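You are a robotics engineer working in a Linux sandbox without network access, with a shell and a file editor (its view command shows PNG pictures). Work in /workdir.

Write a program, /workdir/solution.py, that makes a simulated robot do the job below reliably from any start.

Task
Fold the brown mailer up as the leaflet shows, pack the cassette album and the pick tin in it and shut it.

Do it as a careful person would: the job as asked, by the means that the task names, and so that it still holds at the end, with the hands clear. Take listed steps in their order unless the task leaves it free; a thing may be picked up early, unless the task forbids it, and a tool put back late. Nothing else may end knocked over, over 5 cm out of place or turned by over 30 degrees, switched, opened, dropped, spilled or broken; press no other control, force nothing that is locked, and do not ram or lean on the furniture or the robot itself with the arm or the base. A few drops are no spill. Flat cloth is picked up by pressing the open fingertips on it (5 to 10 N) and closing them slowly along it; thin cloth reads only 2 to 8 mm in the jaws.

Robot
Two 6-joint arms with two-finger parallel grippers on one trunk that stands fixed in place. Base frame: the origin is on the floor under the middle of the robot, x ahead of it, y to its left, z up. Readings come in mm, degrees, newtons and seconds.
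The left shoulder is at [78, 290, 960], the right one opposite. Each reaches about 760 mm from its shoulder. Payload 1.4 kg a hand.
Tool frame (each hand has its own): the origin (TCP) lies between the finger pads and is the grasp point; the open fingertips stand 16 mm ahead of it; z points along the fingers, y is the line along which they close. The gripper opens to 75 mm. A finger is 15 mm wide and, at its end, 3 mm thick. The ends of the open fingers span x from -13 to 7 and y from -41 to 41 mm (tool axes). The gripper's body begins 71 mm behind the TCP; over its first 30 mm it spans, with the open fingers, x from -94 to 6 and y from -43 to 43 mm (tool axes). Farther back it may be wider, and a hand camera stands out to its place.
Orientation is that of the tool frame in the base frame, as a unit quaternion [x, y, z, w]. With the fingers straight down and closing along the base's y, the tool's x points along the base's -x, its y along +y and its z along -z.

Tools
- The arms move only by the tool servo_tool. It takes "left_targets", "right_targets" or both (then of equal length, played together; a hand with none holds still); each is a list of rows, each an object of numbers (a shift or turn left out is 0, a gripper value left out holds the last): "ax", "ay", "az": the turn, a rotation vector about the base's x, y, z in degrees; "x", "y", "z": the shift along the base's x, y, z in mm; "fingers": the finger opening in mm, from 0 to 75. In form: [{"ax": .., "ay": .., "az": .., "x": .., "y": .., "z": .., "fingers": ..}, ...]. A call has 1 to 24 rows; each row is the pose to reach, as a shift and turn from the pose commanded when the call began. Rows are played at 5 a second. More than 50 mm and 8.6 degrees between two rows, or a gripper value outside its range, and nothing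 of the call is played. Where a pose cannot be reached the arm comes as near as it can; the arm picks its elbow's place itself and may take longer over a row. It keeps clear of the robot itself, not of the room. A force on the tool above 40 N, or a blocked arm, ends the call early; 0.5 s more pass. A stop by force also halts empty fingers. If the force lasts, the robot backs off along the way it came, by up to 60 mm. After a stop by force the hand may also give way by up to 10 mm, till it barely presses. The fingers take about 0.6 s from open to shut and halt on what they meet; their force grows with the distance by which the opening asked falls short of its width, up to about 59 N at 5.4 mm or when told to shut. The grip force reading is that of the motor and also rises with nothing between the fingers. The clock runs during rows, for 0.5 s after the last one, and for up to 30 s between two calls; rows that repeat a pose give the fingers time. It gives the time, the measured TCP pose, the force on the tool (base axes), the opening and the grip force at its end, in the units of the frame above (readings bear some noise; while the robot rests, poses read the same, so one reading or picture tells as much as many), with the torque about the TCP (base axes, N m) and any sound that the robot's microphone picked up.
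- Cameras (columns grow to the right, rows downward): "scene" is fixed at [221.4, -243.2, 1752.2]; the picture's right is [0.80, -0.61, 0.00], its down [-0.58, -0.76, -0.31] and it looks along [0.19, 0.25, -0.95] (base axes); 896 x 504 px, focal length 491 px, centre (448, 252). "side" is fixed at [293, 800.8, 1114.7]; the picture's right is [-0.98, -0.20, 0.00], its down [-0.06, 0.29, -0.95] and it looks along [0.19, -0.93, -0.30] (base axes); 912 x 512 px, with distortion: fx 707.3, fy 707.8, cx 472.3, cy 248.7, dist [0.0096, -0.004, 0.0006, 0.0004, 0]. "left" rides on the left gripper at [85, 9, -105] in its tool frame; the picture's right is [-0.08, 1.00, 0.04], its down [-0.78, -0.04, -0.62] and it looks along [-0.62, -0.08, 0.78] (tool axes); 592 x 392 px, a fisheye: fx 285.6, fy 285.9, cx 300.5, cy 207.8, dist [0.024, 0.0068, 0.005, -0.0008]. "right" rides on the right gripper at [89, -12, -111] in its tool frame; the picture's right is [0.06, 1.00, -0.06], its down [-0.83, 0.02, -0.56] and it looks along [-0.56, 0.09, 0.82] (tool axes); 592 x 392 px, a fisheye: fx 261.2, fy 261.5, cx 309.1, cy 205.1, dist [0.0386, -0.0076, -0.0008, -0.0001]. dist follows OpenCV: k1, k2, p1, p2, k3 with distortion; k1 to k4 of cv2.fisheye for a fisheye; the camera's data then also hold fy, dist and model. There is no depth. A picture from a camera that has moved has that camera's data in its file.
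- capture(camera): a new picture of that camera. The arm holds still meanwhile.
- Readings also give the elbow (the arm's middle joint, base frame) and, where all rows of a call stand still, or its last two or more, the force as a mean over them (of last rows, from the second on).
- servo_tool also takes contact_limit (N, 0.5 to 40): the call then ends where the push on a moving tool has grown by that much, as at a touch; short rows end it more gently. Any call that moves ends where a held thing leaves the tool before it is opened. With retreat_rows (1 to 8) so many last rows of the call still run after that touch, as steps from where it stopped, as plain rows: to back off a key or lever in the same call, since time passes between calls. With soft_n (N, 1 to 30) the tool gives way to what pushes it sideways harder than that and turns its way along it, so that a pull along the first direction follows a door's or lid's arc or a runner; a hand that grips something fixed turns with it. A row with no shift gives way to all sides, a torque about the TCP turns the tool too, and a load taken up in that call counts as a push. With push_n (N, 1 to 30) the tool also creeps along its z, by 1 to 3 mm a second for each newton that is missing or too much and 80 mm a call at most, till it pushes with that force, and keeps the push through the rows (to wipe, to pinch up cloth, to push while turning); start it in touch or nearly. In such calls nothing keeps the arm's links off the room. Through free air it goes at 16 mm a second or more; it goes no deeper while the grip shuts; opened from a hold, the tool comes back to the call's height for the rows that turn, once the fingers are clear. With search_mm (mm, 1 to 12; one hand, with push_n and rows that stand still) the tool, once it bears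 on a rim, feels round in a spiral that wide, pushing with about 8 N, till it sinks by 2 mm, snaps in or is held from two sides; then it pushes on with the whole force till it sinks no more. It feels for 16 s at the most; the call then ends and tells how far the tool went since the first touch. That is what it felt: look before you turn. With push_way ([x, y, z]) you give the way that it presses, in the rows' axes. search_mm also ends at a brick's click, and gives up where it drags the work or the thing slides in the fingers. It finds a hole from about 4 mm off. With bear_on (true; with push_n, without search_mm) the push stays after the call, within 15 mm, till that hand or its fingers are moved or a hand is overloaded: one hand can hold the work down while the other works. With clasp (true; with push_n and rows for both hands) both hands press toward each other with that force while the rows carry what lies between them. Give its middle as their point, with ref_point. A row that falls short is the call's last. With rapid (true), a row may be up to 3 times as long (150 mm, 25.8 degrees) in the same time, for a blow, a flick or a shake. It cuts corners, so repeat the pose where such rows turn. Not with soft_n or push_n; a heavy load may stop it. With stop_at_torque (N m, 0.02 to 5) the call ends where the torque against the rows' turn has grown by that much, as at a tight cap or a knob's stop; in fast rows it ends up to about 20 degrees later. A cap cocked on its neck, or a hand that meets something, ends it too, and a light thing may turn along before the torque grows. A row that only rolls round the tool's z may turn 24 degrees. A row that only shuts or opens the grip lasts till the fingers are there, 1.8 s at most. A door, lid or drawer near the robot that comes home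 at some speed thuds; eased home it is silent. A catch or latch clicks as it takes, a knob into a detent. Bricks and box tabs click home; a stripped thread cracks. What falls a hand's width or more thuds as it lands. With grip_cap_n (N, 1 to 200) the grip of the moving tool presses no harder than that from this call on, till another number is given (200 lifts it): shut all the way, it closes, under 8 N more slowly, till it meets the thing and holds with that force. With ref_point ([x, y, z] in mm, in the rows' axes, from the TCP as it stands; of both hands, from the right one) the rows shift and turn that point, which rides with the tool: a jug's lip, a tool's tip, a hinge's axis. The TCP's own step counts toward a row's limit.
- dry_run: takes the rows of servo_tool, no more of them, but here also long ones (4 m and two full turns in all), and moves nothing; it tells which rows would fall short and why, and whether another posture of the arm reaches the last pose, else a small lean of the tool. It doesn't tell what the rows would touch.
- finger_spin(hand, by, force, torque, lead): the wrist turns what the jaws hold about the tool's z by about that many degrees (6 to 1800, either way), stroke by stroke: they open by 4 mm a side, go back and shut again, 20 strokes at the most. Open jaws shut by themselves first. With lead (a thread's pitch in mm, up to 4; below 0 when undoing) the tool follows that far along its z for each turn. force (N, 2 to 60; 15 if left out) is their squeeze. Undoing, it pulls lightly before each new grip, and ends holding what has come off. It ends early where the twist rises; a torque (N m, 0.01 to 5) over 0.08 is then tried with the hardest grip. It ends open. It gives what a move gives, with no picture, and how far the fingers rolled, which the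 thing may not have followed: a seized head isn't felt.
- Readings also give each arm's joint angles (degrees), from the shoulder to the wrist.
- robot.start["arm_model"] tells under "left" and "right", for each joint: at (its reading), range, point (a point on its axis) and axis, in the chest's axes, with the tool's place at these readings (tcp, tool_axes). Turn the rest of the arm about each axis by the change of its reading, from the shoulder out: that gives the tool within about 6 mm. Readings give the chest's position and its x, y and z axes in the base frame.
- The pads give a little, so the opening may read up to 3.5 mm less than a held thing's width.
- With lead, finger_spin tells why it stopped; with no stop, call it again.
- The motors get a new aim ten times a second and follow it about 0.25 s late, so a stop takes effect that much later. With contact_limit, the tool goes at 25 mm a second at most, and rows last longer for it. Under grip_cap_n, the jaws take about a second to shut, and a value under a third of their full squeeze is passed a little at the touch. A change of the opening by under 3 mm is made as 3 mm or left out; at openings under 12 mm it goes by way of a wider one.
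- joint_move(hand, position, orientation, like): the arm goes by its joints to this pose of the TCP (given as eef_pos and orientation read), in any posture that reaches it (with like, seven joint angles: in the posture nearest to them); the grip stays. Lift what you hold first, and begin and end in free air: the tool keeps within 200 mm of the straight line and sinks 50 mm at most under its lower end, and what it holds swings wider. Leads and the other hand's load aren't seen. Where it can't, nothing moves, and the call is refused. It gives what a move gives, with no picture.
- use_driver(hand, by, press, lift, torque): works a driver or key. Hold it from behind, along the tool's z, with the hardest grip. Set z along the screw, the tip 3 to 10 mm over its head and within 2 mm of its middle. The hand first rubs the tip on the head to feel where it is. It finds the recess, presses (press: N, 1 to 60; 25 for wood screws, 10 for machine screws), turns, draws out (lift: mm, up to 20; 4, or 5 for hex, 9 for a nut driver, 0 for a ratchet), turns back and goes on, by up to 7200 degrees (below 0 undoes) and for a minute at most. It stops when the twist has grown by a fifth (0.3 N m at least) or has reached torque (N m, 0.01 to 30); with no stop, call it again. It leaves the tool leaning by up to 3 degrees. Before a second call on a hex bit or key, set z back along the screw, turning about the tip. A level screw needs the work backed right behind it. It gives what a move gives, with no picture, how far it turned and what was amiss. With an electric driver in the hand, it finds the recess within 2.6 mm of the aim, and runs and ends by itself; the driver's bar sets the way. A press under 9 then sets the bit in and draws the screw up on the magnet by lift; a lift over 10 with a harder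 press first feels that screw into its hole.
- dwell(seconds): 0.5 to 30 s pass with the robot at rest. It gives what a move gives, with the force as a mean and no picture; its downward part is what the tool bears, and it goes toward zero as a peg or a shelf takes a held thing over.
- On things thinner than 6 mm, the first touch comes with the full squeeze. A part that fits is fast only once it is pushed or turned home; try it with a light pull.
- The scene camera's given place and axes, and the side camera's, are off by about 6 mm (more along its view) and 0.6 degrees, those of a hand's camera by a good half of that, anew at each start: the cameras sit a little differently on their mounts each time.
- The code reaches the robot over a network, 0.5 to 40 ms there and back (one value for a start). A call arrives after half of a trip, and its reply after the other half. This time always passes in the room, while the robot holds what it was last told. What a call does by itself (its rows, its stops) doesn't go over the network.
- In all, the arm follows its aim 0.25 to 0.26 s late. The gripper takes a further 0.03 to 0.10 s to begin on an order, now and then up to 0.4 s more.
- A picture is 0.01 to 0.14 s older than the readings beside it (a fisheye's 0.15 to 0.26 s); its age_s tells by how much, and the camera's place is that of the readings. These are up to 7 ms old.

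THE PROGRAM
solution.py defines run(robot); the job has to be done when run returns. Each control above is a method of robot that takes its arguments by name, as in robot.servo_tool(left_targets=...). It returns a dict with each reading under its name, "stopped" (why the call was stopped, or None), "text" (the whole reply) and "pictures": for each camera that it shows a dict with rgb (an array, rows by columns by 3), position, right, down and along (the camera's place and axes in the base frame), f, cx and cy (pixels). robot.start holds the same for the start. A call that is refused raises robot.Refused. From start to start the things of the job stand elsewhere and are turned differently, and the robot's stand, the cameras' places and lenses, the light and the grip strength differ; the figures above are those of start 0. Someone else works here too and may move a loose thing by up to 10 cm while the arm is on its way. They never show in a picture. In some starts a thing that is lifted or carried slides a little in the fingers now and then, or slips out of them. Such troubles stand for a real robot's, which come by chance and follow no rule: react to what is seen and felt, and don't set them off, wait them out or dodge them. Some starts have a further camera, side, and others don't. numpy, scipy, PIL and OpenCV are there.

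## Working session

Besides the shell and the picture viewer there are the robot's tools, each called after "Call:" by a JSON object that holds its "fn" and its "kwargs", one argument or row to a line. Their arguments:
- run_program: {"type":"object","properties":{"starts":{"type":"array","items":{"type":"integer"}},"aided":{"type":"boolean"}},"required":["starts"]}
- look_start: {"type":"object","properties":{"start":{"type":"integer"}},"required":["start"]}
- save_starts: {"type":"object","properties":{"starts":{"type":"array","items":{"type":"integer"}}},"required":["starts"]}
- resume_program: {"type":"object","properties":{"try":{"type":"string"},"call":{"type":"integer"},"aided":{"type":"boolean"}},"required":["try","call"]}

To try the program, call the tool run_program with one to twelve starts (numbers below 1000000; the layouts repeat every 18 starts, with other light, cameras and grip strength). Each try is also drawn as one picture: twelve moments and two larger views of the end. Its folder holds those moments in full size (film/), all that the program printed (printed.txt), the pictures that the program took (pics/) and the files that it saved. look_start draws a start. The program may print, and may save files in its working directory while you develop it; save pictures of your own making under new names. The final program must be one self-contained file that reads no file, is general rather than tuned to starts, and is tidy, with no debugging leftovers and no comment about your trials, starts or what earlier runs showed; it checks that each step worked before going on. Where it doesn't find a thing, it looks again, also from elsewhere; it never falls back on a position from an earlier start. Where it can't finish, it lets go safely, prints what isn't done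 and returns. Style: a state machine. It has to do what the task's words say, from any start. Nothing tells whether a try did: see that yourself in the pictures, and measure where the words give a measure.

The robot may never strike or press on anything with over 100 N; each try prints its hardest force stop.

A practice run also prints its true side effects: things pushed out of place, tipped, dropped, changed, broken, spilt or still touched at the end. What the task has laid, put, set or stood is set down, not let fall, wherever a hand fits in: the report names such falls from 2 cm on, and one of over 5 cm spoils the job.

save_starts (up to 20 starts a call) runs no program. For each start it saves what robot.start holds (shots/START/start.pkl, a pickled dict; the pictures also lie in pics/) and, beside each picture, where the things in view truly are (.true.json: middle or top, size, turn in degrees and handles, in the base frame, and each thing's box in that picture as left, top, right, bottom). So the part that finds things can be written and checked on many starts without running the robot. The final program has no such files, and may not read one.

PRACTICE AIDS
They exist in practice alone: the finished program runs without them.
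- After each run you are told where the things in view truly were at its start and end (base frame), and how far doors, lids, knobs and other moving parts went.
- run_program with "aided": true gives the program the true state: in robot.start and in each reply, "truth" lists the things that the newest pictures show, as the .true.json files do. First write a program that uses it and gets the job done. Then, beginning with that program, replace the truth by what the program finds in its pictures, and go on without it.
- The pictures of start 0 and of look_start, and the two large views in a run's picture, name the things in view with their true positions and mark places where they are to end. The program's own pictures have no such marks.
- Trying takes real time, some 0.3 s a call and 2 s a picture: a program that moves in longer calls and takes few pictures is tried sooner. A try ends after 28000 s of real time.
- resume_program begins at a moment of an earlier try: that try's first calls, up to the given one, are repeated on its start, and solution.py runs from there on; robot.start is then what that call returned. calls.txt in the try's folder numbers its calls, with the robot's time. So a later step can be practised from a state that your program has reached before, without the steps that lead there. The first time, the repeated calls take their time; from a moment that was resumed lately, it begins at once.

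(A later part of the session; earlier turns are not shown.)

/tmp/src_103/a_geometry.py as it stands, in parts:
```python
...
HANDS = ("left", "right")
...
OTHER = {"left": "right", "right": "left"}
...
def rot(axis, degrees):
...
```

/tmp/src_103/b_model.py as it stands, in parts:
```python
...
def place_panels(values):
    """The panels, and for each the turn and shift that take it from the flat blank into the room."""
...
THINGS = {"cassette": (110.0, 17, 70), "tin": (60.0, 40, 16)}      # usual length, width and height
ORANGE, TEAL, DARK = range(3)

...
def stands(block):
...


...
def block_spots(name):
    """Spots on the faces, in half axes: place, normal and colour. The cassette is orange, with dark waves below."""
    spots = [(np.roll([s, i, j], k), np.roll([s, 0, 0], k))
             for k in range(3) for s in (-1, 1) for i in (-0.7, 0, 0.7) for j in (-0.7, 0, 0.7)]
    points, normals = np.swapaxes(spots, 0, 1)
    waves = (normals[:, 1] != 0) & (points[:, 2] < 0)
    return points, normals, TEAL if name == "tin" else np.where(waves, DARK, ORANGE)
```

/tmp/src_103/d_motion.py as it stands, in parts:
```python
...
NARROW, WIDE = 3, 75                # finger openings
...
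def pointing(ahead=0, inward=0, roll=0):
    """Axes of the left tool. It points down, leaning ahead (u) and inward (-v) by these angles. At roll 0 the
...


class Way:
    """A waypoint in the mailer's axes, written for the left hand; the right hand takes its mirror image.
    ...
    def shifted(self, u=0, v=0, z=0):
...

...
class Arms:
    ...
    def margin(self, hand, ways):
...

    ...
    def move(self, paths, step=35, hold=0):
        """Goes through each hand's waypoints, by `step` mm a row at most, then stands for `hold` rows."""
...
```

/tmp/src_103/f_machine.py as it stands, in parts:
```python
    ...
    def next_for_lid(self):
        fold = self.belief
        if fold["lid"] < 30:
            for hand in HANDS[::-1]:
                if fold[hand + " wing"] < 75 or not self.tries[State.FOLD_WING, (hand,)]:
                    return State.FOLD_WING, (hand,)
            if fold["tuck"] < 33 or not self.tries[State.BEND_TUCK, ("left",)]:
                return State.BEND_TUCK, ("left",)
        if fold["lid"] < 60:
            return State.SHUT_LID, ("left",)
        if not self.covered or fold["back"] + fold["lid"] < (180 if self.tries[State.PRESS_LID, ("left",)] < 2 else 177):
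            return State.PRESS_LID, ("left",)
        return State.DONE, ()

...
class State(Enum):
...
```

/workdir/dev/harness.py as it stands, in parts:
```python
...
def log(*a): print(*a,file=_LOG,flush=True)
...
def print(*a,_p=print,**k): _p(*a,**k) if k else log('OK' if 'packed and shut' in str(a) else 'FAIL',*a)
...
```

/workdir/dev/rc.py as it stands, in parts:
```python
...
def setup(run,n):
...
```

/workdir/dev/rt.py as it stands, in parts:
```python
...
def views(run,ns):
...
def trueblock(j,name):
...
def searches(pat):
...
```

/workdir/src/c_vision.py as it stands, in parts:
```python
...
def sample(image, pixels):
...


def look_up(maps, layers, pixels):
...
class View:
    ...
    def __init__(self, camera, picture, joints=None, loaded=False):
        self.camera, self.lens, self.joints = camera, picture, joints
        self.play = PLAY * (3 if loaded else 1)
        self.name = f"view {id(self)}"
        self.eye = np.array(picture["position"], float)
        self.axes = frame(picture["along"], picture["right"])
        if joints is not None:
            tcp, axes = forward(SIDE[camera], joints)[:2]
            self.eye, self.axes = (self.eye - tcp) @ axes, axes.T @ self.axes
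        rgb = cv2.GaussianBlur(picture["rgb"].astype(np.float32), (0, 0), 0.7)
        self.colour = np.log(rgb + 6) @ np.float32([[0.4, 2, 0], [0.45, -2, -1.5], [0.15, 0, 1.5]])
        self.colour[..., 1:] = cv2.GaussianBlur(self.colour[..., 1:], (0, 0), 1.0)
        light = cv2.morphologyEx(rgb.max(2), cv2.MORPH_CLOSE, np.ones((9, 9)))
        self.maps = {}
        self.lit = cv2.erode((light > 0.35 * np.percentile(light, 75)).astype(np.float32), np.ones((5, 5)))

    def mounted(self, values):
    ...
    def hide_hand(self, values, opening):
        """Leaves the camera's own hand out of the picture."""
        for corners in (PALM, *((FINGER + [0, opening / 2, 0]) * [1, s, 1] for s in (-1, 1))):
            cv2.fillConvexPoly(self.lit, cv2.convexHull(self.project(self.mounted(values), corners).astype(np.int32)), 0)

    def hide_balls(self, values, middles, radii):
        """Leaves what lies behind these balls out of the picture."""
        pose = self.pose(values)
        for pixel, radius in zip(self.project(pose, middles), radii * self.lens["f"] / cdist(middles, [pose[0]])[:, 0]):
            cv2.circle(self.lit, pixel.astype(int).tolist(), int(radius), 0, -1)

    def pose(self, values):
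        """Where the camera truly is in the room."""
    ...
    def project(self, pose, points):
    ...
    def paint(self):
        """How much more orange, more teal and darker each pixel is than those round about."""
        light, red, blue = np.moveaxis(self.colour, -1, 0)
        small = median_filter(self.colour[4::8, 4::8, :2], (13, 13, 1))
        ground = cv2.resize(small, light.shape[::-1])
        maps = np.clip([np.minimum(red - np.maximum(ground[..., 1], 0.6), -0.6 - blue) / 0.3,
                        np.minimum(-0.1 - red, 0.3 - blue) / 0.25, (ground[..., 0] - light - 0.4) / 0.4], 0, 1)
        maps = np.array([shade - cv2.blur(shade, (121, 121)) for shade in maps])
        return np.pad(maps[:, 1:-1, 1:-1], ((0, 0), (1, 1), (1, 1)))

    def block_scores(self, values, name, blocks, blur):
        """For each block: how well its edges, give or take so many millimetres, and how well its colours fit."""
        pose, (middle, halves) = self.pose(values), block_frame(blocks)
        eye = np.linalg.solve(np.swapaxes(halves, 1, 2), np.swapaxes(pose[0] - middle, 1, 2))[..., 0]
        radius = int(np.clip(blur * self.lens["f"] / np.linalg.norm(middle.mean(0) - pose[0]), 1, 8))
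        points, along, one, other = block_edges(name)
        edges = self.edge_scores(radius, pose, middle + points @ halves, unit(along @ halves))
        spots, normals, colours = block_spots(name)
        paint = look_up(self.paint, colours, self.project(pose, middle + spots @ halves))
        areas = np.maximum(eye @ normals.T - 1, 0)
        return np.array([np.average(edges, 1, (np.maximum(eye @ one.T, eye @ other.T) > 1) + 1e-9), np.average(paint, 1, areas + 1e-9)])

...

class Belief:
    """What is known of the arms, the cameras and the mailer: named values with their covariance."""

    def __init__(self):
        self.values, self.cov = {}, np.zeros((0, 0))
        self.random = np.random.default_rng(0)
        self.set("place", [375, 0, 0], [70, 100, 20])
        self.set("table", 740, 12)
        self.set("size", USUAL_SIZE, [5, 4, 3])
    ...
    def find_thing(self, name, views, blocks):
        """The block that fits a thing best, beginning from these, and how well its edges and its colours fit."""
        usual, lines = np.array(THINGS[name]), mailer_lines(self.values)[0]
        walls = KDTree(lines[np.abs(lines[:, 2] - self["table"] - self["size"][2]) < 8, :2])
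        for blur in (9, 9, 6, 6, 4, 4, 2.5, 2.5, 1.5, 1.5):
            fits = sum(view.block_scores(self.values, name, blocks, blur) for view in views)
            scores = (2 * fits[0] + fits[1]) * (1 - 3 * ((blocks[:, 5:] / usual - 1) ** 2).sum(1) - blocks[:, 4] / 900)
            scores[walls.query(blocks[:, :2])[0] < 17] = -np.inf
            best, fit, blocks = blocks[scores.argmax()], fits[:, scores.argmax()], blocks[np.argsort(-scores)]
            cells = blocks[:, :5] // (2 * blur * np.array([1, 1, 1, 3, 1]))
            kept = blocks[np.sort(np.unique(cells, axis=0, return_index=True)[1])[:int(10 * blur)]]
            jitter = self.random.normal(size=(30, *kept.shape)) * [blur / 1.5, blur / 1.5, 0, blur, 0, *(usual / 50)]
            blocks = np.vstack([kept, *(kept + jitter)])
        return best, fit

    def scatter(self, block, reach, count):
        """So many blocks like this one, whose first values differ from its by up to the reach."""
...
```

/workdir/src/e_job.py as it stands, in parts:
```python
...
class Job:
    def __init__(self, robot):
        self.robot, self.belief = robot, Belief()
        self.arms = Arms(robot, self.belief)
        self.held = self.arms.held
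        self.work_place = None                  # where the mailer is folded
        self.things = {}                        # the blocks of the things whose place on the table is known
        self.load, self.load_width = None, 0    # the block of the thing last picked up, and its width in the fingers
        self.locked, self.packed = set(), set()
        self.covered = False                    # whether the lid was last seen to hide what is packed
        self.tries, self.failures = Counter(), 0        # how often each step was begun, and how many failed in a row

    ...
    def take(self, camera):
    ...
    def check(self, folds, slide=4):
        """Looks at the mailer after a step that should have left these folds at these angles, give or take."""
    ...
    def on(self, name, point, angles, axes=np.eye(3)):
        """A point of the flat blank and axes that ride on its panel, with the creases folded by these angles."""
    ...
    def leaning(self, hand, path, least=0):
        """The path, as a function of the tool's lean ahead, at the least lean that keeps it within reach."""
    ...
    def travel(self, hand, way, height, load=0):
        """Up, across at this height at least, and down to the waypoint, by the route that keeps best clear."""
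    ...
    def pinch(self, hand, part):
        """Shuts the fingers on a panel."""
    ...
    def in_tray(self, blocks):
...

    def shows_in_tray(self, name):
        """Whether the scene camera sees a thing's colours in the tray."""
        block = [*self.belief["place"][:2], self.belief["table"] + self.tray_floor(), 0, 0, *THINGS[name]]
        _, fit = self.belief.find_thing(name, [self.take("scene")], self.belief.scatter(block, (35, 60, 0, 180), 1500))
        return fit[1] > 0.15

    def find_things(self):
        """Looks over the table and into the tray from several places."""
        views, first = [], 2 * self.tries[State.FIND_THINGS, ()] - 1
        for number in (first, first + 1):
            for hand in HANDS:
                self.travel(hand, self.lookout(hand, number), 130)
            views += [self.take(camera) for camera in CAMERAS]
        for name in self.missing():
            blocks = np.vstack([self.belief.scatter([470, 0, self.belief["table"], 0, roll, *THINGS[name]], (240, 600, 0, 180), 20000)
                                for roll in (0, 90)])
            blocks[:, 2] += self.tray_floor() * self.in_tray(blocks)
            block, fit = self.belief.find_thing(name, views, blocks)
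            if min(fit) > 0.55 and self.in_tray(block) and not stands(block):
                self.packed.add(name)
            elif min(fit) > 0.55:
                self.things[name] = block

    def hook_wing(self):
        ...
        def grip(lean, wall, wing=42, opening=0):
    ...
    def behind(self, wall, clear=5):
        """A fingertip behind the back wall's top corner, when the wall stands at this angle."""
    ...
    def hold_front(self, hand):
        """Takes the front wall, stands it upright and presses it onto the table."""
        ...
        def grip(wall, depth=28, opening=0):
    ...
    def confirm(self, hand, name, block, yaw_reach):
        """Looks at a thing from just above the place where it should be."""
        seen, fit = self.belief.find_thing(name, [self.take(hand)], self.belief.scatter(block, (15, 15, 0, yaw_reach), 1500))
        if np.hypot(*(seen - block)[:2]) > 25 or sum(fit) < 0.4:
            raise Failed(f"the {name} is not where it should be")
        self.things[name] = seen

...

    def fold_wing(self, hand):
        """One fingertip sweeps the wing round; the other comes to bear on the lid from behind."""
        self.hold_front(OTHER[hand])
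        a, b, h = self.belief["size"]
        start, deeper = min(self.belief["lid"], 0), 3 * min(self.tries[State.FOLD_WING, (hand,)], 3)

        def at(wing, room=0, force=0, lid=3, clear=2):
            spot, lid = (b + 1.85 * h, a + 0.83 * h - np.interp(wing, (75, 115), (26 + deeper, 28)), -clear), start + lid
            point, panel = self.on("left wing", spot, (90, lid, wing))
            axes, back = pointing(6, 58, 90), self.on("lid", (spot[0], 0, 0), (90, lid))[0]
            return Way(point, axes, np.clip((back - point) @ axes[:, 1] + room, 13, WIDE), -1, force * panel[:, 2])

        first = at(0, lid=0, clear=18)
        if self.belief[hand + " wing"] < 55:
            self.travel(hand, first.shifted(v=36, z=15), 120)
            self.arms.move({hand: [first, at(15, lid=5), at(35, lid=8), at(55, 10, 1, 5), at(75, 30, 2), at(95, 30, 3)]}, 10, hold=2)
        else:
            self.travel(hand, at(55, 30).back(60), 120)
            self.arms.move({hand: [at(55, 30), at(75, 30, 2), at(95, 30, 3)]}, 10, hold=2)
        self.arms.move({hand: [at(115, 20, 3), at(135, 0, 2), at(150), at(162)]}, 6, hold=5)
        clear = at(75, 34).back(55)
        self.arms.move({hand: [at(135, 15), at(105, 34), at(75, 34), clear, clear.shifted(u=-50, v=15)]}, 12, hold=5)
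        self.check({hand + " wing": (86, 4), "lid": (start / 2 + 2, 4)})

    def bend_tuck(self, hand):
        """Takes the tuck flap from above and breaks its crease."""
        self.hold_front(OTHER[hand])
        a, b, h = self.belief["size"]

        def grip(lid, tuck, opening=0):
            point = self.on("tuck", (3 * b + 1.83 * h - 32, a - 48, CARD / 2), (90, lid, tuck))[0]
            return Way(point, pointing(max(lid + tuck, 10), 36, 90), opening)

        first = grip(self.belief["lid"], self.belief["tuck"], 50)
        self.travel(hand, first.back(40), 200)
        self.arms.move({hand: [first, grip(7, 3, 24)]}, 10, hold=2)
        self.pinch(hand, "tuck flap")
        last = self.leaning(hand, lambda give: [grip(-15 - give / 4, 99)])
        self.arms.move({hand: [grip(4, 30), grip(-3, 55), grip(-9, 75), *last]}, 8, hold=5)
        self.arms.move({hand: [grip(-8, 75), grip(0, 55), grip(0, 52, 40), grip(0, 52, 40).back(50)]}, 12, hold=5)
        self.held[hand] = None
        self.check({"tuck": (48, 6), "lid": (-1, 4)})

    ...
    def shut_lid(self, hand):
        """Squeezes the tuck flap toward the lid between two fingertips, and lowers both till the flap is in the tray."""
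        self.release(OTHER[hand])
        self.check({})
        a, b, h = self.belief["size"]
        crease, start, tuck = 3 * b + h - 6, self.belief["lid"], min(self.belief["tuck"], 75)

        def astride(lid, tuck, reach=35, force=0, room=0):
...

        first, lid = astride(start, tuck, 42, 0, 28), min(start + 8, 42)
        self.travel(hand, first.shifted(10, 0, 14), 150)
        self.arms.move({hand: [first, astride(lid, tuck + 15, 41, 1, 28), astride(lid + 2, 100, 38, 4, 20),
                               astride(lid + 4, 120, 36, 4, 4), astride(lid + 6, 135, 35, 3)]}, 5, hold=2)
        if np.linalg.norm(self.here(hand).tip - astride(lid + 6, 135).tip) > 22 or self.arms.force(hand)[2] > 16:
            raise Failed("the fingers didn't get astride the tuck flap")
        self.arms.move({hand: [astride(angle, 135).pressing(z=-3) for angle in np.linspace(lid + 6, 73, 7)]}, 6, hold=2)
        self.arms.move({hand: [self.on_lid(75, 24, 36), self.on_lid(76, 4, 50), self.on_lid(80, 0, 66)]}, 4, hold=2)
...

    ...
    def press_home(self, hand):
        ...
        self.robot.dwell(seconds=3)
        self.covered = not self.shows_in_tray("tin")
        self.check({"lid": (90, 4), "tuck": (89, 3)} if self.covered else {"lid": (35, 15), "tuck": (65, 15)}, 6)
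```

```bash
cd /workdir && python3 - <<'P'
from dev.ed import *
rep('ORANGE, TEAL, DARK = range(3)','ORANGE, TEAL, DARK, COOL = range(4)','b_model.py')
rep('''The cassette is orange, with dark waves below."""
    spots = [(np.roll([s, i, j], k), np.roll([s, 0, 0], k))
             for k in range(3) for s in (-1, 1) for i in (-0.7, 0, 0.7) for j in (-0.7, 0, 0.7)]''','''The cassette is orange, with waves below
    that look dark while it stands."""
    spots = [(np.roll([s, i, j], k), np.roll([s, 0, 0], k))
             for k in range(3) for s in (-1, 1) for i in (-0.75, -0.45, 0.3, 0.75) for j in (-0.7, 0, 0.7)]''','b_model.py')
rep('''"""How much more orange, more teal and darker each pixel is than those round about."""''','''"""How much more orange, teal, dark and cool each pixel is than those round about."""''','c_vision.py')
rep('''(ground[..., 0] - light - 0.4) / 0.4], 0, 1)''','''(ground[..., 0] - light - 0.4) / 0.4,
                        (0.05 - red) / 0.25], 0, 1)''','c_vision.py')
rep('''        paint = look_up(self.paint, colours,''','''        colours = np.where((colours == DARK) & (blocks[:, 4:5] > 0), COOL, colours)
        paint = look_up(self.paint, colours,''','c_vision.py')
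P
cat > /tmp/ts.py <<'P'
from dev.rt import *
import resource
np.set_printoptions(precision=2)
S=[s for p in('09[36]','103') for s in searches(p) if s[2]=='cassette' or s[1][-1]>27 or '48' in s[0]]+[('103_start48',[20,21,22,25,26,27],'tin')]
for run,ns,name in S[int(sys.argv[1])::2]:
    j,V=views(run,ns); B=j.belief; t=time.process_time()
    blocks=np.vstack([B.scatter([470,0,B['table'],0,r,*THINGS[name]],(240,600,0,180),20000) for r in(0,90)]); tb=trueblock(j,name)
    b,fit=B.find_thing(name,V,blocks); t=time.process_time()-t
    b2,f2=B.find_thing(name,V,blocks[np.hypot(*(blocks-tb)[:,:2].T)>110])
    print(run[:3]+run[9:],ns[-1],name[:3],int(b[4]),(b-tb)[:2].round(),round((b[3]-tb[3]+90)%180-90),fit,'|',round(np.hypot(*(b2-tb)[:2])),f2,f'{t:.0f}s',resource.getrusage(0).ru_maxrss//1000)
P
python3 - 0 < /tmp/ts.py > /tmp/o0 & python3 - 1 < /tmp/ts.py > /tmp/o1; wait; cat /tmp/o0 /tmp/o1 | sort
```

```text
09310 27 cas 0 [-11.  -2.] 0 [1.76 2.82] | 280 [0.72 1.47] 7s 848
09310 364 cas 0 [-5.  2.] 2 [2.06 3.27] | 398 [0.96 1.77] 6s 811
09310 404 tin 0 [-2.  3.] 2 [1.9  3.27] | 461 [ 1.35 -0.  ] 5s 848
09310 434 tin 0 [-1.  4.] 2 [1.99 3.42] | 139 [1.42 0.24] 5s 811
09314 27 cas 0 [-1. -1.] 1 [1.45 2.05] | 295 [1.28 1.43] 6s 848
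09317 27 cas 0 [-5. -1.] -1 [1.88 3.75] | 322 [0.81 1.14] 6s 811
0934 27 cas 0 [-2. -6.] 1 [1.72 3.55] | 505 [1.54 0.11] 6s 848
0935 27 cas 0 [-2. -0.] 0 [1.87 3.4 ] | 626 [1.04 2.25] 6s 812
0938 27 cas 0 [-2.  1.] 0 [1.79 3.74] | 849 [0.99 1.3 ] 6s 848
09618 27 cas 0 [-8.  7.] 2 [1.97 3.3 ] | 194 [0.77 0.86] 6s 847
09619 27 cas 0 [-10.  -4.] 1 [2.35 3.17] | 170 [0.94 1.74] 6s 848
09620 27 cas 0 [-8. -1.] 0 [1.92 2.83] | 314 [0.83 0.81] 6s 847
09621 27 cas 0 [8. 1.] 0 [1.76 2.75] | 515 [1.24 1.33] 6s 848
09624 27 cas 0 [-6. -1.] 1 [1.97 2.93] | 160 [0.6  1.99] 6s 857
09625 27 cas 0 [-9.  1.] 1 [1.78 3.14] | 364 [0.75 1.12] 7s 875
09627 27 cas 0 [-13.   7.] 2 [1.96 3.57] | 234 [0.95 0.69] 6s 857
09629 27 cas 0 [1. 1.] 1 [1.4  2.52] | 598 [0.93 1.93] 6s 875
09630 27 cas 0 [-12.   5.] 1 [1.47 2.51] | 235 [0.91 1.3 ] 6s 857
09630 332 tin 0 [10.  2.] 0 [2.13 3.74] | 372 [0.93 1.75] 5s 875
09631 27 cas 0 [-4. -0.] -1 [2.04 3.34] | 209 [0.8  1.73] 6s 857
09633 27 cas 0 [-0.  6.] 1 [2.02 3.58] | 863 [0.86 1.57] 6s 875
09634 27 cas 0 [-10.   0.] -3 [2.2  3.07] | 571 [1.8  0.21] 6s 857
10337 27 cas 0 [-14.   2.] 1 [2.19 4.6 ] | 178 [0.96 1.17] 6s 875
10338 27 cas 0 [-5.  3.] 2 [1.47 2.69] | 330 [1.12 1.06] 6s 857
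10340 27 cas 0 [-1.  0.] 0 [1.71 3.02] | 607 [0.72 2.1 ] 6s 875
10340 306 cas 0 [ 1. -2.] 3 [1.65 3.18] | 221 [0.45 1.6 ] 6s 857
10340 336 cas 90 [-1. -3.] -1 [1.72 2.98] | 231 [0.62 1.64] 6s 875
10340 367 cas 90 [-3. -3.] 1 [1.77 3.52] | 215 [0.47 1.33] 6s 857
10340 392 cas 90 [-2. -0.] 2 [1.5  2.81] | 317 [0.56 1.59] 6s 875
10341 27 cas 0 [-1. -0.] 1 [2.09 3.76] | 623 [1.   2.14] 6s 857
10342 27 cas 0 [ 1. -6.] 0 [2.37 4.94] | 77 [0.59 2.59] 6s 875
10342 326 cas 0 [ 4. -5.] -1 [2.55 4.69] | 351 [0.98 1.89] 6s 857
10342 357 cas 90 [ 5. -4.] 0 [2.35 4.2 ] | 310 [1.06 1.95] 6s 875
10344 27 cas 0 [-3.  0.] 0 [2.23 4.55] | 209 [0.66 2.03] 6s 857
10344 342 tin 0 [0. 2.] 0 [2.13 3.91] | 985 [ 1.42 -0.  ] 5s 875
10344 372 tin 0 [ 0. -1.] -1 [2.04 3.63] | 908 [ 1.21 -0.  ] 5s 857
10345 27 cas 0 [-9.  1.] 1 [2.08 2.78] | 187 [0.64 1.68] 6s 875
10346 27 cas 0 [-12.   3.] 0 [1.81 2.63] | 690 [1.02 1.2 ] 6s 857
10348 27 cas 0 [-16.   7.] 1 [1.28 2.4 ] | 238 [0.63 1.62] 6s 875
10348 27 tin 0 [-9.  5.] -1 [2.24 3.75] | 920 [ 1.32 -0.01] 5s 875
10349 27 cas 0 [-5. -2.] 0 [1.87 2.73] | 672 [1.54 0.56] 6s 857
10350 27 cas 0 [3. 0.] 0 [1.6  3.37] | 464 [ 1.92 -0.03] 6s 875
10350 317 cas 90 [ 0. -0.] 0 [1.98 3.26] | 271 [1.   1.07] 6s 857
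10350 342 cas 90 [ 3. -0.] 2 [1.92 2.69] | 290 [1.1  0.65] 6s 875
10353 27 cas 0 [-6.  1.] 0 [2.02 3.83] | 327 [0.74 1.58] 6s 857
```

```bash
cd /workdir && for d in runs/09[36]_* runs/103_*; do awk '$2=="STATE"{s=$3} $2=="THING"&&(s=="PICK_UP"||s=="SET_ASIDE"){printf "%s%s:%s+%s ", substr($3,1,1), ($8>0?"L":""), $13,$14}' $d/log.txt; done | sed 's/0\././g' | fold -w 230; echo
python3 - <<'P'
from dev.ed import *
rep('''            fits = sum(view.block_scores(self.values, name, blocks, blur) for view in views)
''','''            fits = np.hstack([sum(view.block_scores(self.values, name, batch, blur) for view in views)
                              for batch in np.array_split(blocks, len(blocks) // 4000 + 1)])
''','c_vision.py')
P
python3 - <<'P'
from dev.rt import *
np.set_printoptions(precision=2)
for d in sorted(glob.glob('runs/09[36]_*')+glob.glob('runs/103_*')):
    run=d.split('/')[-1]; st=[]; out=''
    for l in open(d+'/log.txt'):
        w=l.split()
        if len(w)>2 and w[1]=='STATE': st=w[2:]
        if len(w)>2 and w[1] in('SEE','VIS') and st[0]=='PACK':
            j,f,s=setup(run,int(w[0])); B=j.belief; B.values=j.post
            for name in ([st[1],'tin'] if st[1]=='cassette' else ['tin']):
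                block=[*B['place'][:2],B['table']+3+17*(name=='tin'),0,90*(name!='tin'),*THINGS[name]]
                b,fit=B.find_thing(name,[j.views[st[2]],j.views['scene']],B.scatter(block,(35,60,0,180),1500))
                out+=f" {name[0] if name==st[1] else '(t)'} {fit}"+(f"{np.hypot(*(b-trueblock(j,name))[:2]) if hasattr(j,'g') else np.hypot(*(b[:2]-j.T[KK[name]]['centre'][:2])):.0f}/{j.T[KK[name]]['tilt']}" if name==st[1] else '')
    if out: print(run[:3]+run[9:],out)
P
```

```text
t:.42+.73 t:.47+.73 c:.54+.28 c:.48+.44 t:.37+.62 t:.40+.73 t:.41+.54 c:.54+.83 c:.60+.81 c:.60+.80 t:.41+.24 c:.52+.76 c:.57+.77 c:.49+.75 t:.53+.31 c:.51+.77 c:.52+.75 c:.51+.72 t:.43+.78 c:.52+.51 c:.56+.72 c:.48+.75 t:.42+.78 
c:.60+.80 c:.59+.78 t:.43+.70 t:.44+.79 c:.56+.76 t:.45+.75 c:.50+.47 c:.51+.73 c:.48+.77 t:.43+.82 c:.45+.73 c:.60+.63 c:.54+.67 t:.42+.72 c:.45+.69 c:.56+.43 t:.44+.74 t:.41+.78 c:.50+.59 t:.43+.81 c:.45+.81 c:.54+.83 c:.50+.78 
t:.36+.77 t:.45+.77 t:.46+.76 c:.47+.67 c:.48+.68 c:.50+.69 t:.49+.27 c:.48+.79 c:.57+.78 c:.59+.76 t:.42+.72 c:.45+.47 c:.50+.48 c:.49+.55 t:.47+.68 c:.51+.77 c:.54+.74 c:.50+.76 t:.46+.83 t:.44+.80 c:.51+.77 c:.57+.75 t:.44+.78 
t:.47+.82 c:.58+.78 t:.43+.79 c:.47+.51 c:.47+.66 c:.45+.64 t:.42+.63 c:.48+.78 c:.57+.75 c:.53+.78 t:.43+.56 c:.46+.74 c:.54+.83 c:.56+.81 t:.43+.80 c:.45+.71 c:.51+.67 t:.49+.47 t:.47+.82 c:.53+.73 t:.47+.82 c:.46+.67 c:.53+.55 
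c:.52+.44 c:.54+.52 cL:.41+.22 cL:.41+.20 cL:.45+.27 t:.46+.78 c:.47+.70 c:.52+.61 c:.50+.61 t:.46+.87 t:.45+.74 t:.46+.76 c:.59+.78 c:.58+.51 cL:.51+.41 t:.47+.76 c:.48+.75 c:.56+.75 t:.42+.75 t:.47+.74 c:.44+.67 t:.10+.26 t:.39+
.78 t:.46+.78 c:.49+.52 c:.48+.61 c:.51+.62 t:.45+.80 t:.40+.77 t:.44+.82 c:.50+.80 t:.45+.82 c:.53+.57 c:.55+.77 t:.42+.78 t:.45+.76 c:.60+.85 t:.45+.78 c:.53+.75 c:.58+.75 c:.56+.75 c:.33+.05 c:.17+.30 c:.49+.78 c:.58+.70 c:.51+
.70 t:.46+.48 
09310  c [0.57 0.54]400/0 (t) [ 0.57 -0.01] c [0.88 0.65]12/90 (t) [0.53 0.21] t [0.46 0.18]153/0 t [0.47 0.73]13/0
09314  c [0.94 1.14]2/90 (t) [0.54 0.22] t [0.68 1.52]5/0
09317  c [0.65 1.13]4/90 (t) [0.41 0.47] t [0.59 1.02]3/0
0934  c [0.77 1.67]6/90 (t) [0.59 0.59] t [0.69 1.19]7/0
0935  c [0.56 0.9 ]7/90 (t) [0.44 0.44] t [0.49 0.61]10/0
0938  c [0.77 0.93]5/90 (t) [0.51 0.19] t [0.45 1.32]6/0
09618  c [0.7  0.81]6/90 (t) [0.42 0.26] t [0.55 1.08]10/0
09619  c [0.81 1.34]7/90 (t) [0.51 0.55] t [0.82 1.52]4/0
09620  c [0.69 1.43]4/90 (t) [0.54 0.59] t [0.44 1.1 ]2/0
09621  c [0.77 0.59]7/90 (t) [0.44 0.14] t [0.76 1.2 ]6/0
09625  c [0.48 1.15]1/90 (t) [0.46 0.49] t [0.35 0.35]37/0
09627  c [0.92 0.73]7/90 (t) [0.48 0.23] t [0.64 0.76]6/0
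09629  c [0.72 0.84]3/90 (t) [0.41 0.34] t [0.73 1.06]2/0
09630  c [0.42 0.92]6/90 (t) [0.42 0.33] t [0.45 0.75]5/0
09631  c [0.77 0.82]0/90 (t) [0.48 0.24] t [0.51 0.83]6/0
09633  c [0.81 1.2 ]5/90 (t) [0.52 0.34] t [0.57 1.18]11/0
09634  c [0.97 1.04]13/90 (t) [0.5  0.36] t [0.7  1.17]9/0
10337  c [0.56 0.91]11/90 (t) [0.45 0.2 ] t [0.46 0.64]5/0
10338  c [0.46 0.84]3/90 (t) [0.48 0.17] t [0.31 0.65]3/0
10340  c [0.49 1.12]3/90 (t) [0.39 0.62] t [0.4  1.03]6/0
10341  c [0.51 0.93]4/90 (t) [0.36 0.62] t [0.53 0.68]8/0
10342  c [0.37 0.72]48/90 (t) [0.37 0.47] t [0.36 0.73]6/0
10344  c [0.9  0.67]4/90 (t) [0.47 0.22] t [0.77 0.65]5/0
10345  c [0.92 0.92]3/90 (t) [0.56 0.09] t [0.55 0.8 ]14/0
10346  c [0.69 1.21]13/90 (t) [0.51 0.53] t [0.43 1.16]14/0
10349  c [0.72 1.61]6/90 (t) [0.54 0.36] t [0.7  1.25]4/0
10353  c [0.68 1.22]9/90 (t) [0.52 0.49] t [0.32 0.82]3/0
```

```bash
cd /workdir && python3 - <<'P'
from dev.ed import *
sub('shows_in_tray','')
rep('''            if min(fit) > 0.55 and self.in_tray(block) and not stands(block):
                self.packed.add(name)
            elif min(fit) > 0.55:
                self.things[name] = block
''','''            if min(fit) < 0.7 or fit.prod() < 1.2:
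                continue
            if self.in_tray(block) and not stands(block):
                self.packed.add(name)
            else:
                self.things[name] = block
''')
rep('> 25 or sum(fit) < 0.4:','> 25 or fit[0] < 0.25 or sum(fit) < 0.55:')
sub('fold_wing','''
    def fold_wing(self, hand):
        """One finger sweeps the wing round, at first by its edge; the other comes to bear on the lid from behind."""
        self.hold_front(OTHER[hand])
        a, b, h = self.belief["size"]
        start = min(self.belief["lid"], 0)

        def at(wing, room=0, force=0, lid=3, clear=2):
            spot, lid = (b + 1.85 * h, a + 0.83 * h - 28, -clear), start + lid
            point, panel = self.on("left wing", spot, (90, lid, wing))
            axes, back = pointing(6, 58, 90), self.on("lid", (spot[0], 0, 0), (90, lid))[0]
            opening = np.clip((back - point) @ axes[:, 1] + room, 13, WIDE)
            return Way(point, rot("z", np.interp(wing, (0, 30, 60, 100), (0, 28, 28, 0))) @ axes, opening, -1, force * panel[:, 2])

        first = at(0, lid=0, clear=18)
        if self.belief[hand + " wing"] < 55:
            self.travel(hand, first.shifted(v=36, z=15), 120)
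            self.arms.move({hand: [first, at(15, lid=5), at(35, 0, 1, 8), at(55, 10, 2, 5), at(75, 30, 2), at(95, 30, 3)]}, 10, hold=2)
        else:
            self.travel(hand, at(45, 30).back(60), 120)
            self.arms.move({hand: [at(45, 30), at(75, 30, 2), at(95, 30, 3)]}, 10, hold=2)
        self.arms.move({hand: [at(115, 20, 3), at(135, 0, 2), at(150), at(162)]}, 6, hold=5)
        clear = at(100, 34).shifted(v=14).back(55)
        self.arms.move({hand: [at(135, 15), at(105, 34), clear.back(-55), clear, clear.shifted(u=-50, v=15)]}, 12, hold=5)
        self.check({hand + " wing": (86, 4), "lid": (start / 2 + 2, 4)})
''')
rep('''        first = grip(self.belief["lid"], self.belief["tuck"], 50)
        self.travel(hand, first.back(40), 200)
        self.arms.move({hand: [first, grip(7, 3, 24)]}, 10, hold=2)
        self.pinch(hand, "tuck flap")
        last = self.leaning(hand, lambda give: [grip(-15 - give / 4, 99)])
        self.arms.move({hand: [grip(4, 30), grip(-3, 55), grip(-9, 75), *last]}, 8, hold=5)
''','''        start, tuck = self.belief["lid"], self.belief["tuck"]
        self.travel(hand, grip(start, tuck, 50).back(40), 200)
        self.arms.move({hand: [grip(start, tuck, 50), grip(max(start, 7), max(tuck, 3), 24)]}, 10, hold=2)
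        self.pinch(hand, "tuck flap")
        upright = [grip(lid, 30 - lid / 2) for lid in np.arange(4, max(start, 5), 15)[::-1]]
        last = self.leaning(hand, lambda give: [grip(-15 - give / 4, 99)])
        self.arms.move({hand: [*upright, grip(-3, 55), grip(-9, 75), *last]}, 8, hold=5)
''')
rep('''self.check({"tuck": (48, 6), "lid": (-1, 4)})''','''self.check({"tuck": (49, 3), "lid": (start / 4, 4)})''')
rep('''        crease, start, tuck = 3 * b + h - 6, self.belief["lid"], min(self.belief["tuck"], 75)
''','''        crease, start = 3 * b + h - 6, self.belief["lid"]
        tuck = min(self.belief["tuck"], 50 if self.tries[State.SHUT_LID, (hand,)] == 1 else 70)
''')
rep('astride(start, tuck, 42, 0, 28), min(start + 8, 42)','astride(start, tuck, min(0.83 * h - 6, 42), 0, 28), min(start + 8, 42)')
rep('astride(lid, tuck + 15, 41, 1, 28)','astride(lid, tuck + 15, 40, 1, 28)')
rep('astride(lid + 6, 135, 35, 3)','astride(lid + 6, 133, 35, 3)')
rep('astride(lid + 6, 135).tip) > 22','astride(lid + 6, 133).tip) > 13')
rep('astride(angle, 135)','astride(angle, 133)')
rep('''        self.covered = not self.shows_in_tray("tin")
        self.check({"lid": (90, 4), "tuck": (89, 3)} if self.covered else {"lid": (35, 15), "tuck": (65, 15)}, 6)
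''','''        self.check({"lid": (90, 4), "tuck": (89, 3)}, 6)
        self.covered = sum(top_contrast(self.belief.values, self.take(camera)) for camera in HANDS) < 1.1
        if not self.covered:
            self.check({"lid": (45, 12), "tuck": (40, 30)}, 6)
''')
rep('# whether the lid was last seen to hide what is packed','# whether the tray\'s top was last seen to be plain card')
rep('''class Belief:''','''def top_contrast(values, view):
    """How much the brightness differs over the tray's top. A shut lid looks even, an open tray doesn't."""
    (a, b, h), (axes, origin) = values["size"], place_panels(values)[1]["base"]
    shares = np.linspace(-0.75, 0.75, 15)
    pixels = view.project(view.pose(values), origin + np.array([[(u * b, v * a, h) for u in shares] for v in shares]) @ axes.T)
    light = sample(view.colour[..., 0], pixels)[sample(view.free, pixels) > 0.99]
    return np.ptp(np.percentile(light, [15, 85])) if len(light) > 30 else np.inf


class Belief:''','c_vision.py')
rep('''        self.maps = {}
        self.lit = cv2.erode((light > 0.35 * np.percentile(light, 75)).astype(np.float32), np.ones((5, 5)))
''','''        self.bright = cv2.erode((light > 0.35 * np.percentile(light, 75)).astype(np.float32), np.ones((5, 5)))
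        self.free, self.maps = np.ones_like(self.bright), {}

    @cached_property
    def lit(self):
        """Where the picture is bright enough and free of the robot."""
        return self.bright * self.free
''','c_vision.py')
rep('cv2.fillConvexPoly(self.lit,','cv2.fillConvexPoly(self.free,','c_vision.py')
rep('cv2.circle(self.lit,','cv2.circle(self.free,','c_vision.py')
rep('''                    return State.FOLD_WING, (hand,)
            if fold["tuck"] < 33 or not self.tries[State.BEND_TUCK, ("left",)]:
                return State.BEND_TUCK, ("left",)
        if fold["lid"] < 60:
            return State.SHUT_LID, ("left",)
''','''                    return State.FOLD_WING, (hand,)
        if fold["lid"] < 60:
            return State.SHUT_LID if fold["tuck"] > 33 and self.tries[State.BEND_TUCK, ("left",)] else State.BEND_TUCK, ("left",)
''','f_machine.py')
P
python3 - <<'P'
from dev.clr import *
for place,size,tb in(((395,-30,0),(89,54,53),730),((413,-5,0),(103,65,62),750),((435,-30,0),(89,56,62),750),((413,-5,0),(103,65,53),730)):
    j=job(place,size,tb); a,b,h=size
    for hand in HANDS:
        o=[]
        for wing in(0,15,35,55,75,95):
            p,pan=j.on('left wing',(b+1.85*h,a+.83*h-28,-2),(90,5,wing))
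            o.append(round(j.arms.margin(hand,[Way(p,rot('z',np.interp(wing,(0,30,60,100),(0,28,28,0)))@pointing(6,58,90),30,-1)])))
        print(place,hand,o)
P
cat dev/build.sh; sed -n 1,200p dev/harness.py | tail -50
```

```text
(395, -30, 0) left [34, 43, 41, 40, 45, 38]
(395, -30, 0) right [31, 37, 39, 37, 41, 34]
(413, -5, 0) left [31, 38, 48, 45, 43, 35]
(413, -5, 0) right [31, 37, 47, 45, 42, 34]
(435, -30, 0) left [33, 41, 53, 51, 47, 37]
(435, -30, 0) right [31, 36, 47, 48, 41, 33]
(413, -5, 0) left [32, 39, 47, 45, 43, 35]
(413, -5, 0) right [31, 38, 46, 45, 42, 34]
#!/bin/bash
# usage: build.sh 'python statements on j' [run call]   |   build.sh final
cd /workdir
cat src/[a-z]_*.py > solution.py
[ "$1" = final ] && exit
python3 - "$@" >> solution.py <<'P'
import sys,glob,base64,zlib
print(open('dev/harness.py').read())
print('def experiment(j):\n    '+sys.argv[1].replace('\n','\n    '))
if len(sys.argv)>2:
    d=glob.glob(f'runs/{sys.argv[2]}*')[0]; n=int(sys.argv[3])
    print('RESUME=',(n,base64.b64encode(zlib.compress(open(f'{d}/cp{n:03d}.pkl','rb').read()))))
else: print('RESUME=None')
P
python3 -m py_compile solution.py
def _t(s,camera):
    v=_take(s,camera); r=s.robot
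    pickle.dump(dict(camera=camera,picture=v.lens,joints=v.joints,values=s.belief.values,cov=s.belief.cov,truth=r.T,arms={h:(s.arms.joints(h),s.arms.readings[h+'_finger_gap']) for h in HANDS}),open(f'view{r.n:03d}.pkl','wb')); return v
Job.take=_t
_TR={'front':'F','back':'B','lid':'L','tuck':'T',**{f'{h} {n}':h[0]+k for h in HANDS for n,k in(('front ear','fe'),('back ear','be'),('wing','lw'),('outer','ow'),('rim','wt'),('inner','iw'))}}
_check=Job.check
def _c(s,folds,slide=4):
    B=s.belief; r=s.robot; pre=(dict(B.values),B.cov.copy(),folds,slide,set(s.locked),dict(s.held)); n0=r.n; t0=time.process_time()
    fit=_check(s,folds,slide); T=r.T; pickle.dump(pre,open(f'pre{r.n:03d}.pkl','wb')); tag='SEE'; o=' '.join(f'{_TR[n]}:{B[n]:.0f}' for n in folds if abs(B[n])>3 or len(folds)<6)
    if T:
        m=T['bm']; p=np.array([*m['centre'][:2],m['yaw']+90])
        if not hasattr(s,'gauge'): s.gauge=(B['place']-p)*[1,1,0]
        e=B['place']-p-s.gauge; bad=[f"{_TR[n]}:{B[n]:.0f}/{T[_TR[n]]['now']:.0f}" for n in FOLDS if _TR[n] in T and T[_TR[n]].get('n',0)>n0 and abs(B[n]-T[_TR[n]]['now'])>(10 if 'ear' in n else 7)]
        if bad or (np.abs(e)>[9,7,2.5]).any(): tag='VIS'
        o=f"e{_i(e)} {' '.join(bad)} | {o}"
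    else: o=f"{_i(B['place'])} {o}"
    log(r.n,tag,f'{fit:.0f}',o,'|',r.news(),f'{time.process_time()-t0:.0f}s'); checkpoint(); return fit
Job.check=_c
_ft=Belief.find_thing
def _f(s,name,views,blocks):
    b,fit=_ft(s,name,views,blocks); r=_JOB.robot; t=r.T.get({'cassette':'ca','tin':'pt'}[name])
    log(r.n,'THING',name,_i(b),f'fit {fit[0]:.2f} {fit[1]:.2f}',f"e{_i([*(b[:2]-t['centre'][:2]),(b[3]-t['yaw']+90)%180-90])} tilt {t['tilt']}" if t else ''); return b,fit
Belief.find_thing=_f
_ns=Job.next_state; STOP=[]
import time
def _n(s):
    r=_ns(s); log(s.robot.n,'STATE',r[0].name,*r[1],f"t={s.arms.readings['t']:.0f}"); checkpoint()
    if r[0].name in STOP: raise SystemExit
    return r
Job.next_state=_n
def print(*a,_p=print,**k): _p(*a,**k) if k else log('OK' if 'packed and shut' in str(a) else 'FAIL',*a)
def checkpoint():
    j=_JOB; st=({k:v if k!='tries' else {(a.name,b):c for (a,b),c in v.items()} for k,v in j.__dict__.items() if k not in('robot','arms','belief')},{k:v for k,v in j.arms.__dict__.items() if k not in('robot','belief','readings')},(j.belief.values,j.belief.cov),j.robot.T)
    pickle.dump(st,open(f'cp{j.robot.n:03d}.pkl','wb'))
def snap(*cams):
    for c in cams: _JOB.take(c)
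    log(_JOB.robot.n,'snap',cams,_JOB.robot.news()); checkpoint()
def need(k,lo,hi=999):
    x=_JOB.robot.T[k]['now']
    if not lo<=x<=hi: raise Failed(f'{k}={x}')
def run(robot):
    global _JOB
    j=_JOB=Job(Spy(robot,RESUME[0] if RESUME else 0))
    if RESUME:
        a,b,c,T=pickle.loads(zlib.decompress(base64.b64decode(RESUME[1]))); j.__dict__.update(a); j.tries=Counter({(State[x],y):z for (x,y),z in j.tries.items()}); j.arms.__dict__.update(b); j.belief.values,j.belief.cov=c; j.robot.T={**T,**j.robot.T}
    try: experiment(j)
    except SystemExit: pass
    except Exception:
        import traceback; log(' | '.join(l.strip()[:150] for l in traceback.format_exc().split('\n')[-9:] if not l.startswith('    '))); snap('side' if 'side' in robot.start['pictures'] else 'scene')
    j.robot.seen={}; log('END',j.robot.news())
```

```bash
cd /workdir && timeout 550 python3 -m dev.smoke 2>&1 | tail -8 | cut -c1-200; dev/build.sh 'j.run()' 103_start41 340
```

```text
  File "<string>", line 1763, in run
  File "<string>", line 1753, in attempt
  File "<string>", line 1657, in shut_lid
  File "<string>", line 1670, in press_home
  File "<string>", line 1670, in <genexpr>
  File "<string>", line 964, in take
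AttributeError: 'Kin' object has no attribute 'capture'
0 PICK_UP cassette; 4 SET_ASIDE cassette left; 9 PICK_UP cassette; 13 SET_ASIDE cassette left; 18 PICK_UP cassette; 22 SET_ASIDE cassette left; 27 PICK_UP cassette; 31 SET_ASIDE cassette left; 36 HOOK
```

Call:
{"fn": "resume_program", "kwargs": {
  "try": "103_start41",
  "call": 340,
  "aided": true
}}

```text
start 41: the program ran to its end; ended at 1073 s after 177 calls; force stops 1, the hardest at 41 N; side effects: none; picture: runs/104_start41/film.png
truly, at the start (base frame, mm): brown mailer middle [297.0, -27.0, 747.0], turned -103.0 degrees; cassette album middle [426.0, 261.0, 780.0], turned -85.0 degrees; brown mailer inside top [301.0, -28.0, 749.0], turned -103.0 degrees; pick tin middle [357.0, -467.0, 754.0], turned -48.0 degrees; brown mailer right back ear middle [358.0, -166.0, 747.0], turned to 0.0 degrees (shut 90.0, open 0.0); brown mailer right inner wall middle [256.0, -207.0, 747.0], turned to 0.0 degrees (shut 90.0, open 0.0); brown mailer right wall top middle [263.0, -178.0, 747.0], turned to 0.0 degrees (shut 90.0, open 0.0); brown mailer right outer wall middle [269.0, -148.0, 747.0], turned to 0.0 degrees (shut 90.0, open 0.0); brown mailer right lid wing middle [452.0, -170.0, 747.0], turned to 0.0 degrees (shut 90.0, open 0.0); brown mailer back wall middle [386.0, -47.0, 747.0], turned to -0.0 degrees (shut 90.0, open 0.0); brown mailer right front ear middle [182.0, -126.0, 747.0], turned to -0.0 degrees (shut 90.0, open 0.0); brown mailer lid middle [474.0, -66.0, 747.0], turned to -0.0 degrees (shut 90.0, open 0.0); brown mailer tuck flap middle [558.0, -85.0, 747.0], turned to -0.0 degrees (shut 90.0, open 0.0); brown mailer front wall middle [207.0, -7.0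, 747.0], turned to 0.0 degrees (shut 90.0, open 0.0); brown mailer left inner wall middle [337.0, 154.0, 747.0], turned to 0.0 degrees (shut 90.0, open 0.0); brown mailer left wall top middle [330.0, 125.0, 747.0], turned to 0.0 degrees (shut 90.0, open 0.0)
truly, at the end (base frame, mm): brown mailer middle [400.0, -6.0, 747.0], turned -99.0 degrees; cassette album middle [395.0, -4.0, 758.0], turned -97.0 degrees; brown mailer inside top [404.0, -7.0, 749.0], turned -99.0 degrees; pick tin middle [397.0, -4.0, 775.0], turned -9.0 degrees; brown mailer right lid wing middle [394.0, -93.0, 839.0], turned to 87.2 degrees (shut 90.0, open 0.0); brown mailer right wall top middle [385.0, -99.0, 801.0], turned to 94.8 degrees (shut 90.0, open 0.0); brown mailer right outer wall middle [385.0, -103.0, 774.0], turned to 89.5 degrees (shut 90.0, open 0.0); brown mailer right inner wall middle [386.0, -95.0, 774.0], turned to 84.5 degrees (shut 90.0, open 0.0); brown mailer left front ear middle [378.0, 93.0, 773.0], turned to 89.6 degrees (shut 90.0, open 0.0); brown mailer left lid wing middle [421.0, 79.0, 839.0], turned to 87.6 degrees (shut 90.0, open 0.0); brown mailer right back ear middle [420.0, -105.0, 772.0], turned to 89.6 degrees (shut 90.0, open 0.0); brown mailer left wall top middle [414.0, 88.0, 802.0], turned to 80.4 degrees (shut 90.0, open 0.0); brown mailer left outer wall middle [414.0, 91.0, 774.0], turned to 89.6 degrees (shut 90.0, open 0.0); brown mailer left inner wall middle [413.0, 84.0, 776.0], turned to 98.8 degrees (shut 90.0, open 0.0); brown mailer left back ear middle [449.0, 82.0, 772.0], turned to 89.6 degrees (shut 90.0, open 0.0); snare drum second tension screw middle [632.0, 470.0, 709.0], turned to -0.0 degrees (shut 0.0, open 360.0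)
truly, parts that move: brown mailer right back ear turns from 90 (shut) to 0 (open) degrees: 0 at the start, -16.8 to 155.7 on the way, 89.6 at the end; brown mailer right inner wall turns from 90 (shut) to 0 (open) degrees: 0 at the start, -3 to 109.1 on the way, 84.5 at the end; brown mailer right wall top turns from 90 (shut) to 0 (open) degrees: 0 at the start, 0 to 101 on the way, 94.8 at the end; brown mailer right outer wall turns from 90 (shut) to 0 (open) degrees: 0 at the start, 0 to 91.3 on the way, 89.5 at the end; brown mailer right lid wing turns from 90 (shut) to 0 (open) degrees: 0 at the start, 0 to 157.9 on the way, 87.2 at the end; brown mailer back wall turns from 90 (shut) to 0 (open) degrees: -0 at the start, -0 to 142.3 on the way, 91.2 at the end; brown mailer right front ear turns from 90 (shut) to 0 (open) degrees: -0 at the start, -27.5 to 151.8 on the way, 89.6 at the end; brown mailer lid turns from 90 (shut) to 0 (open) degrees: -0 at the start, -10.7 to 71.8 on the way, 37.1 at the end
```

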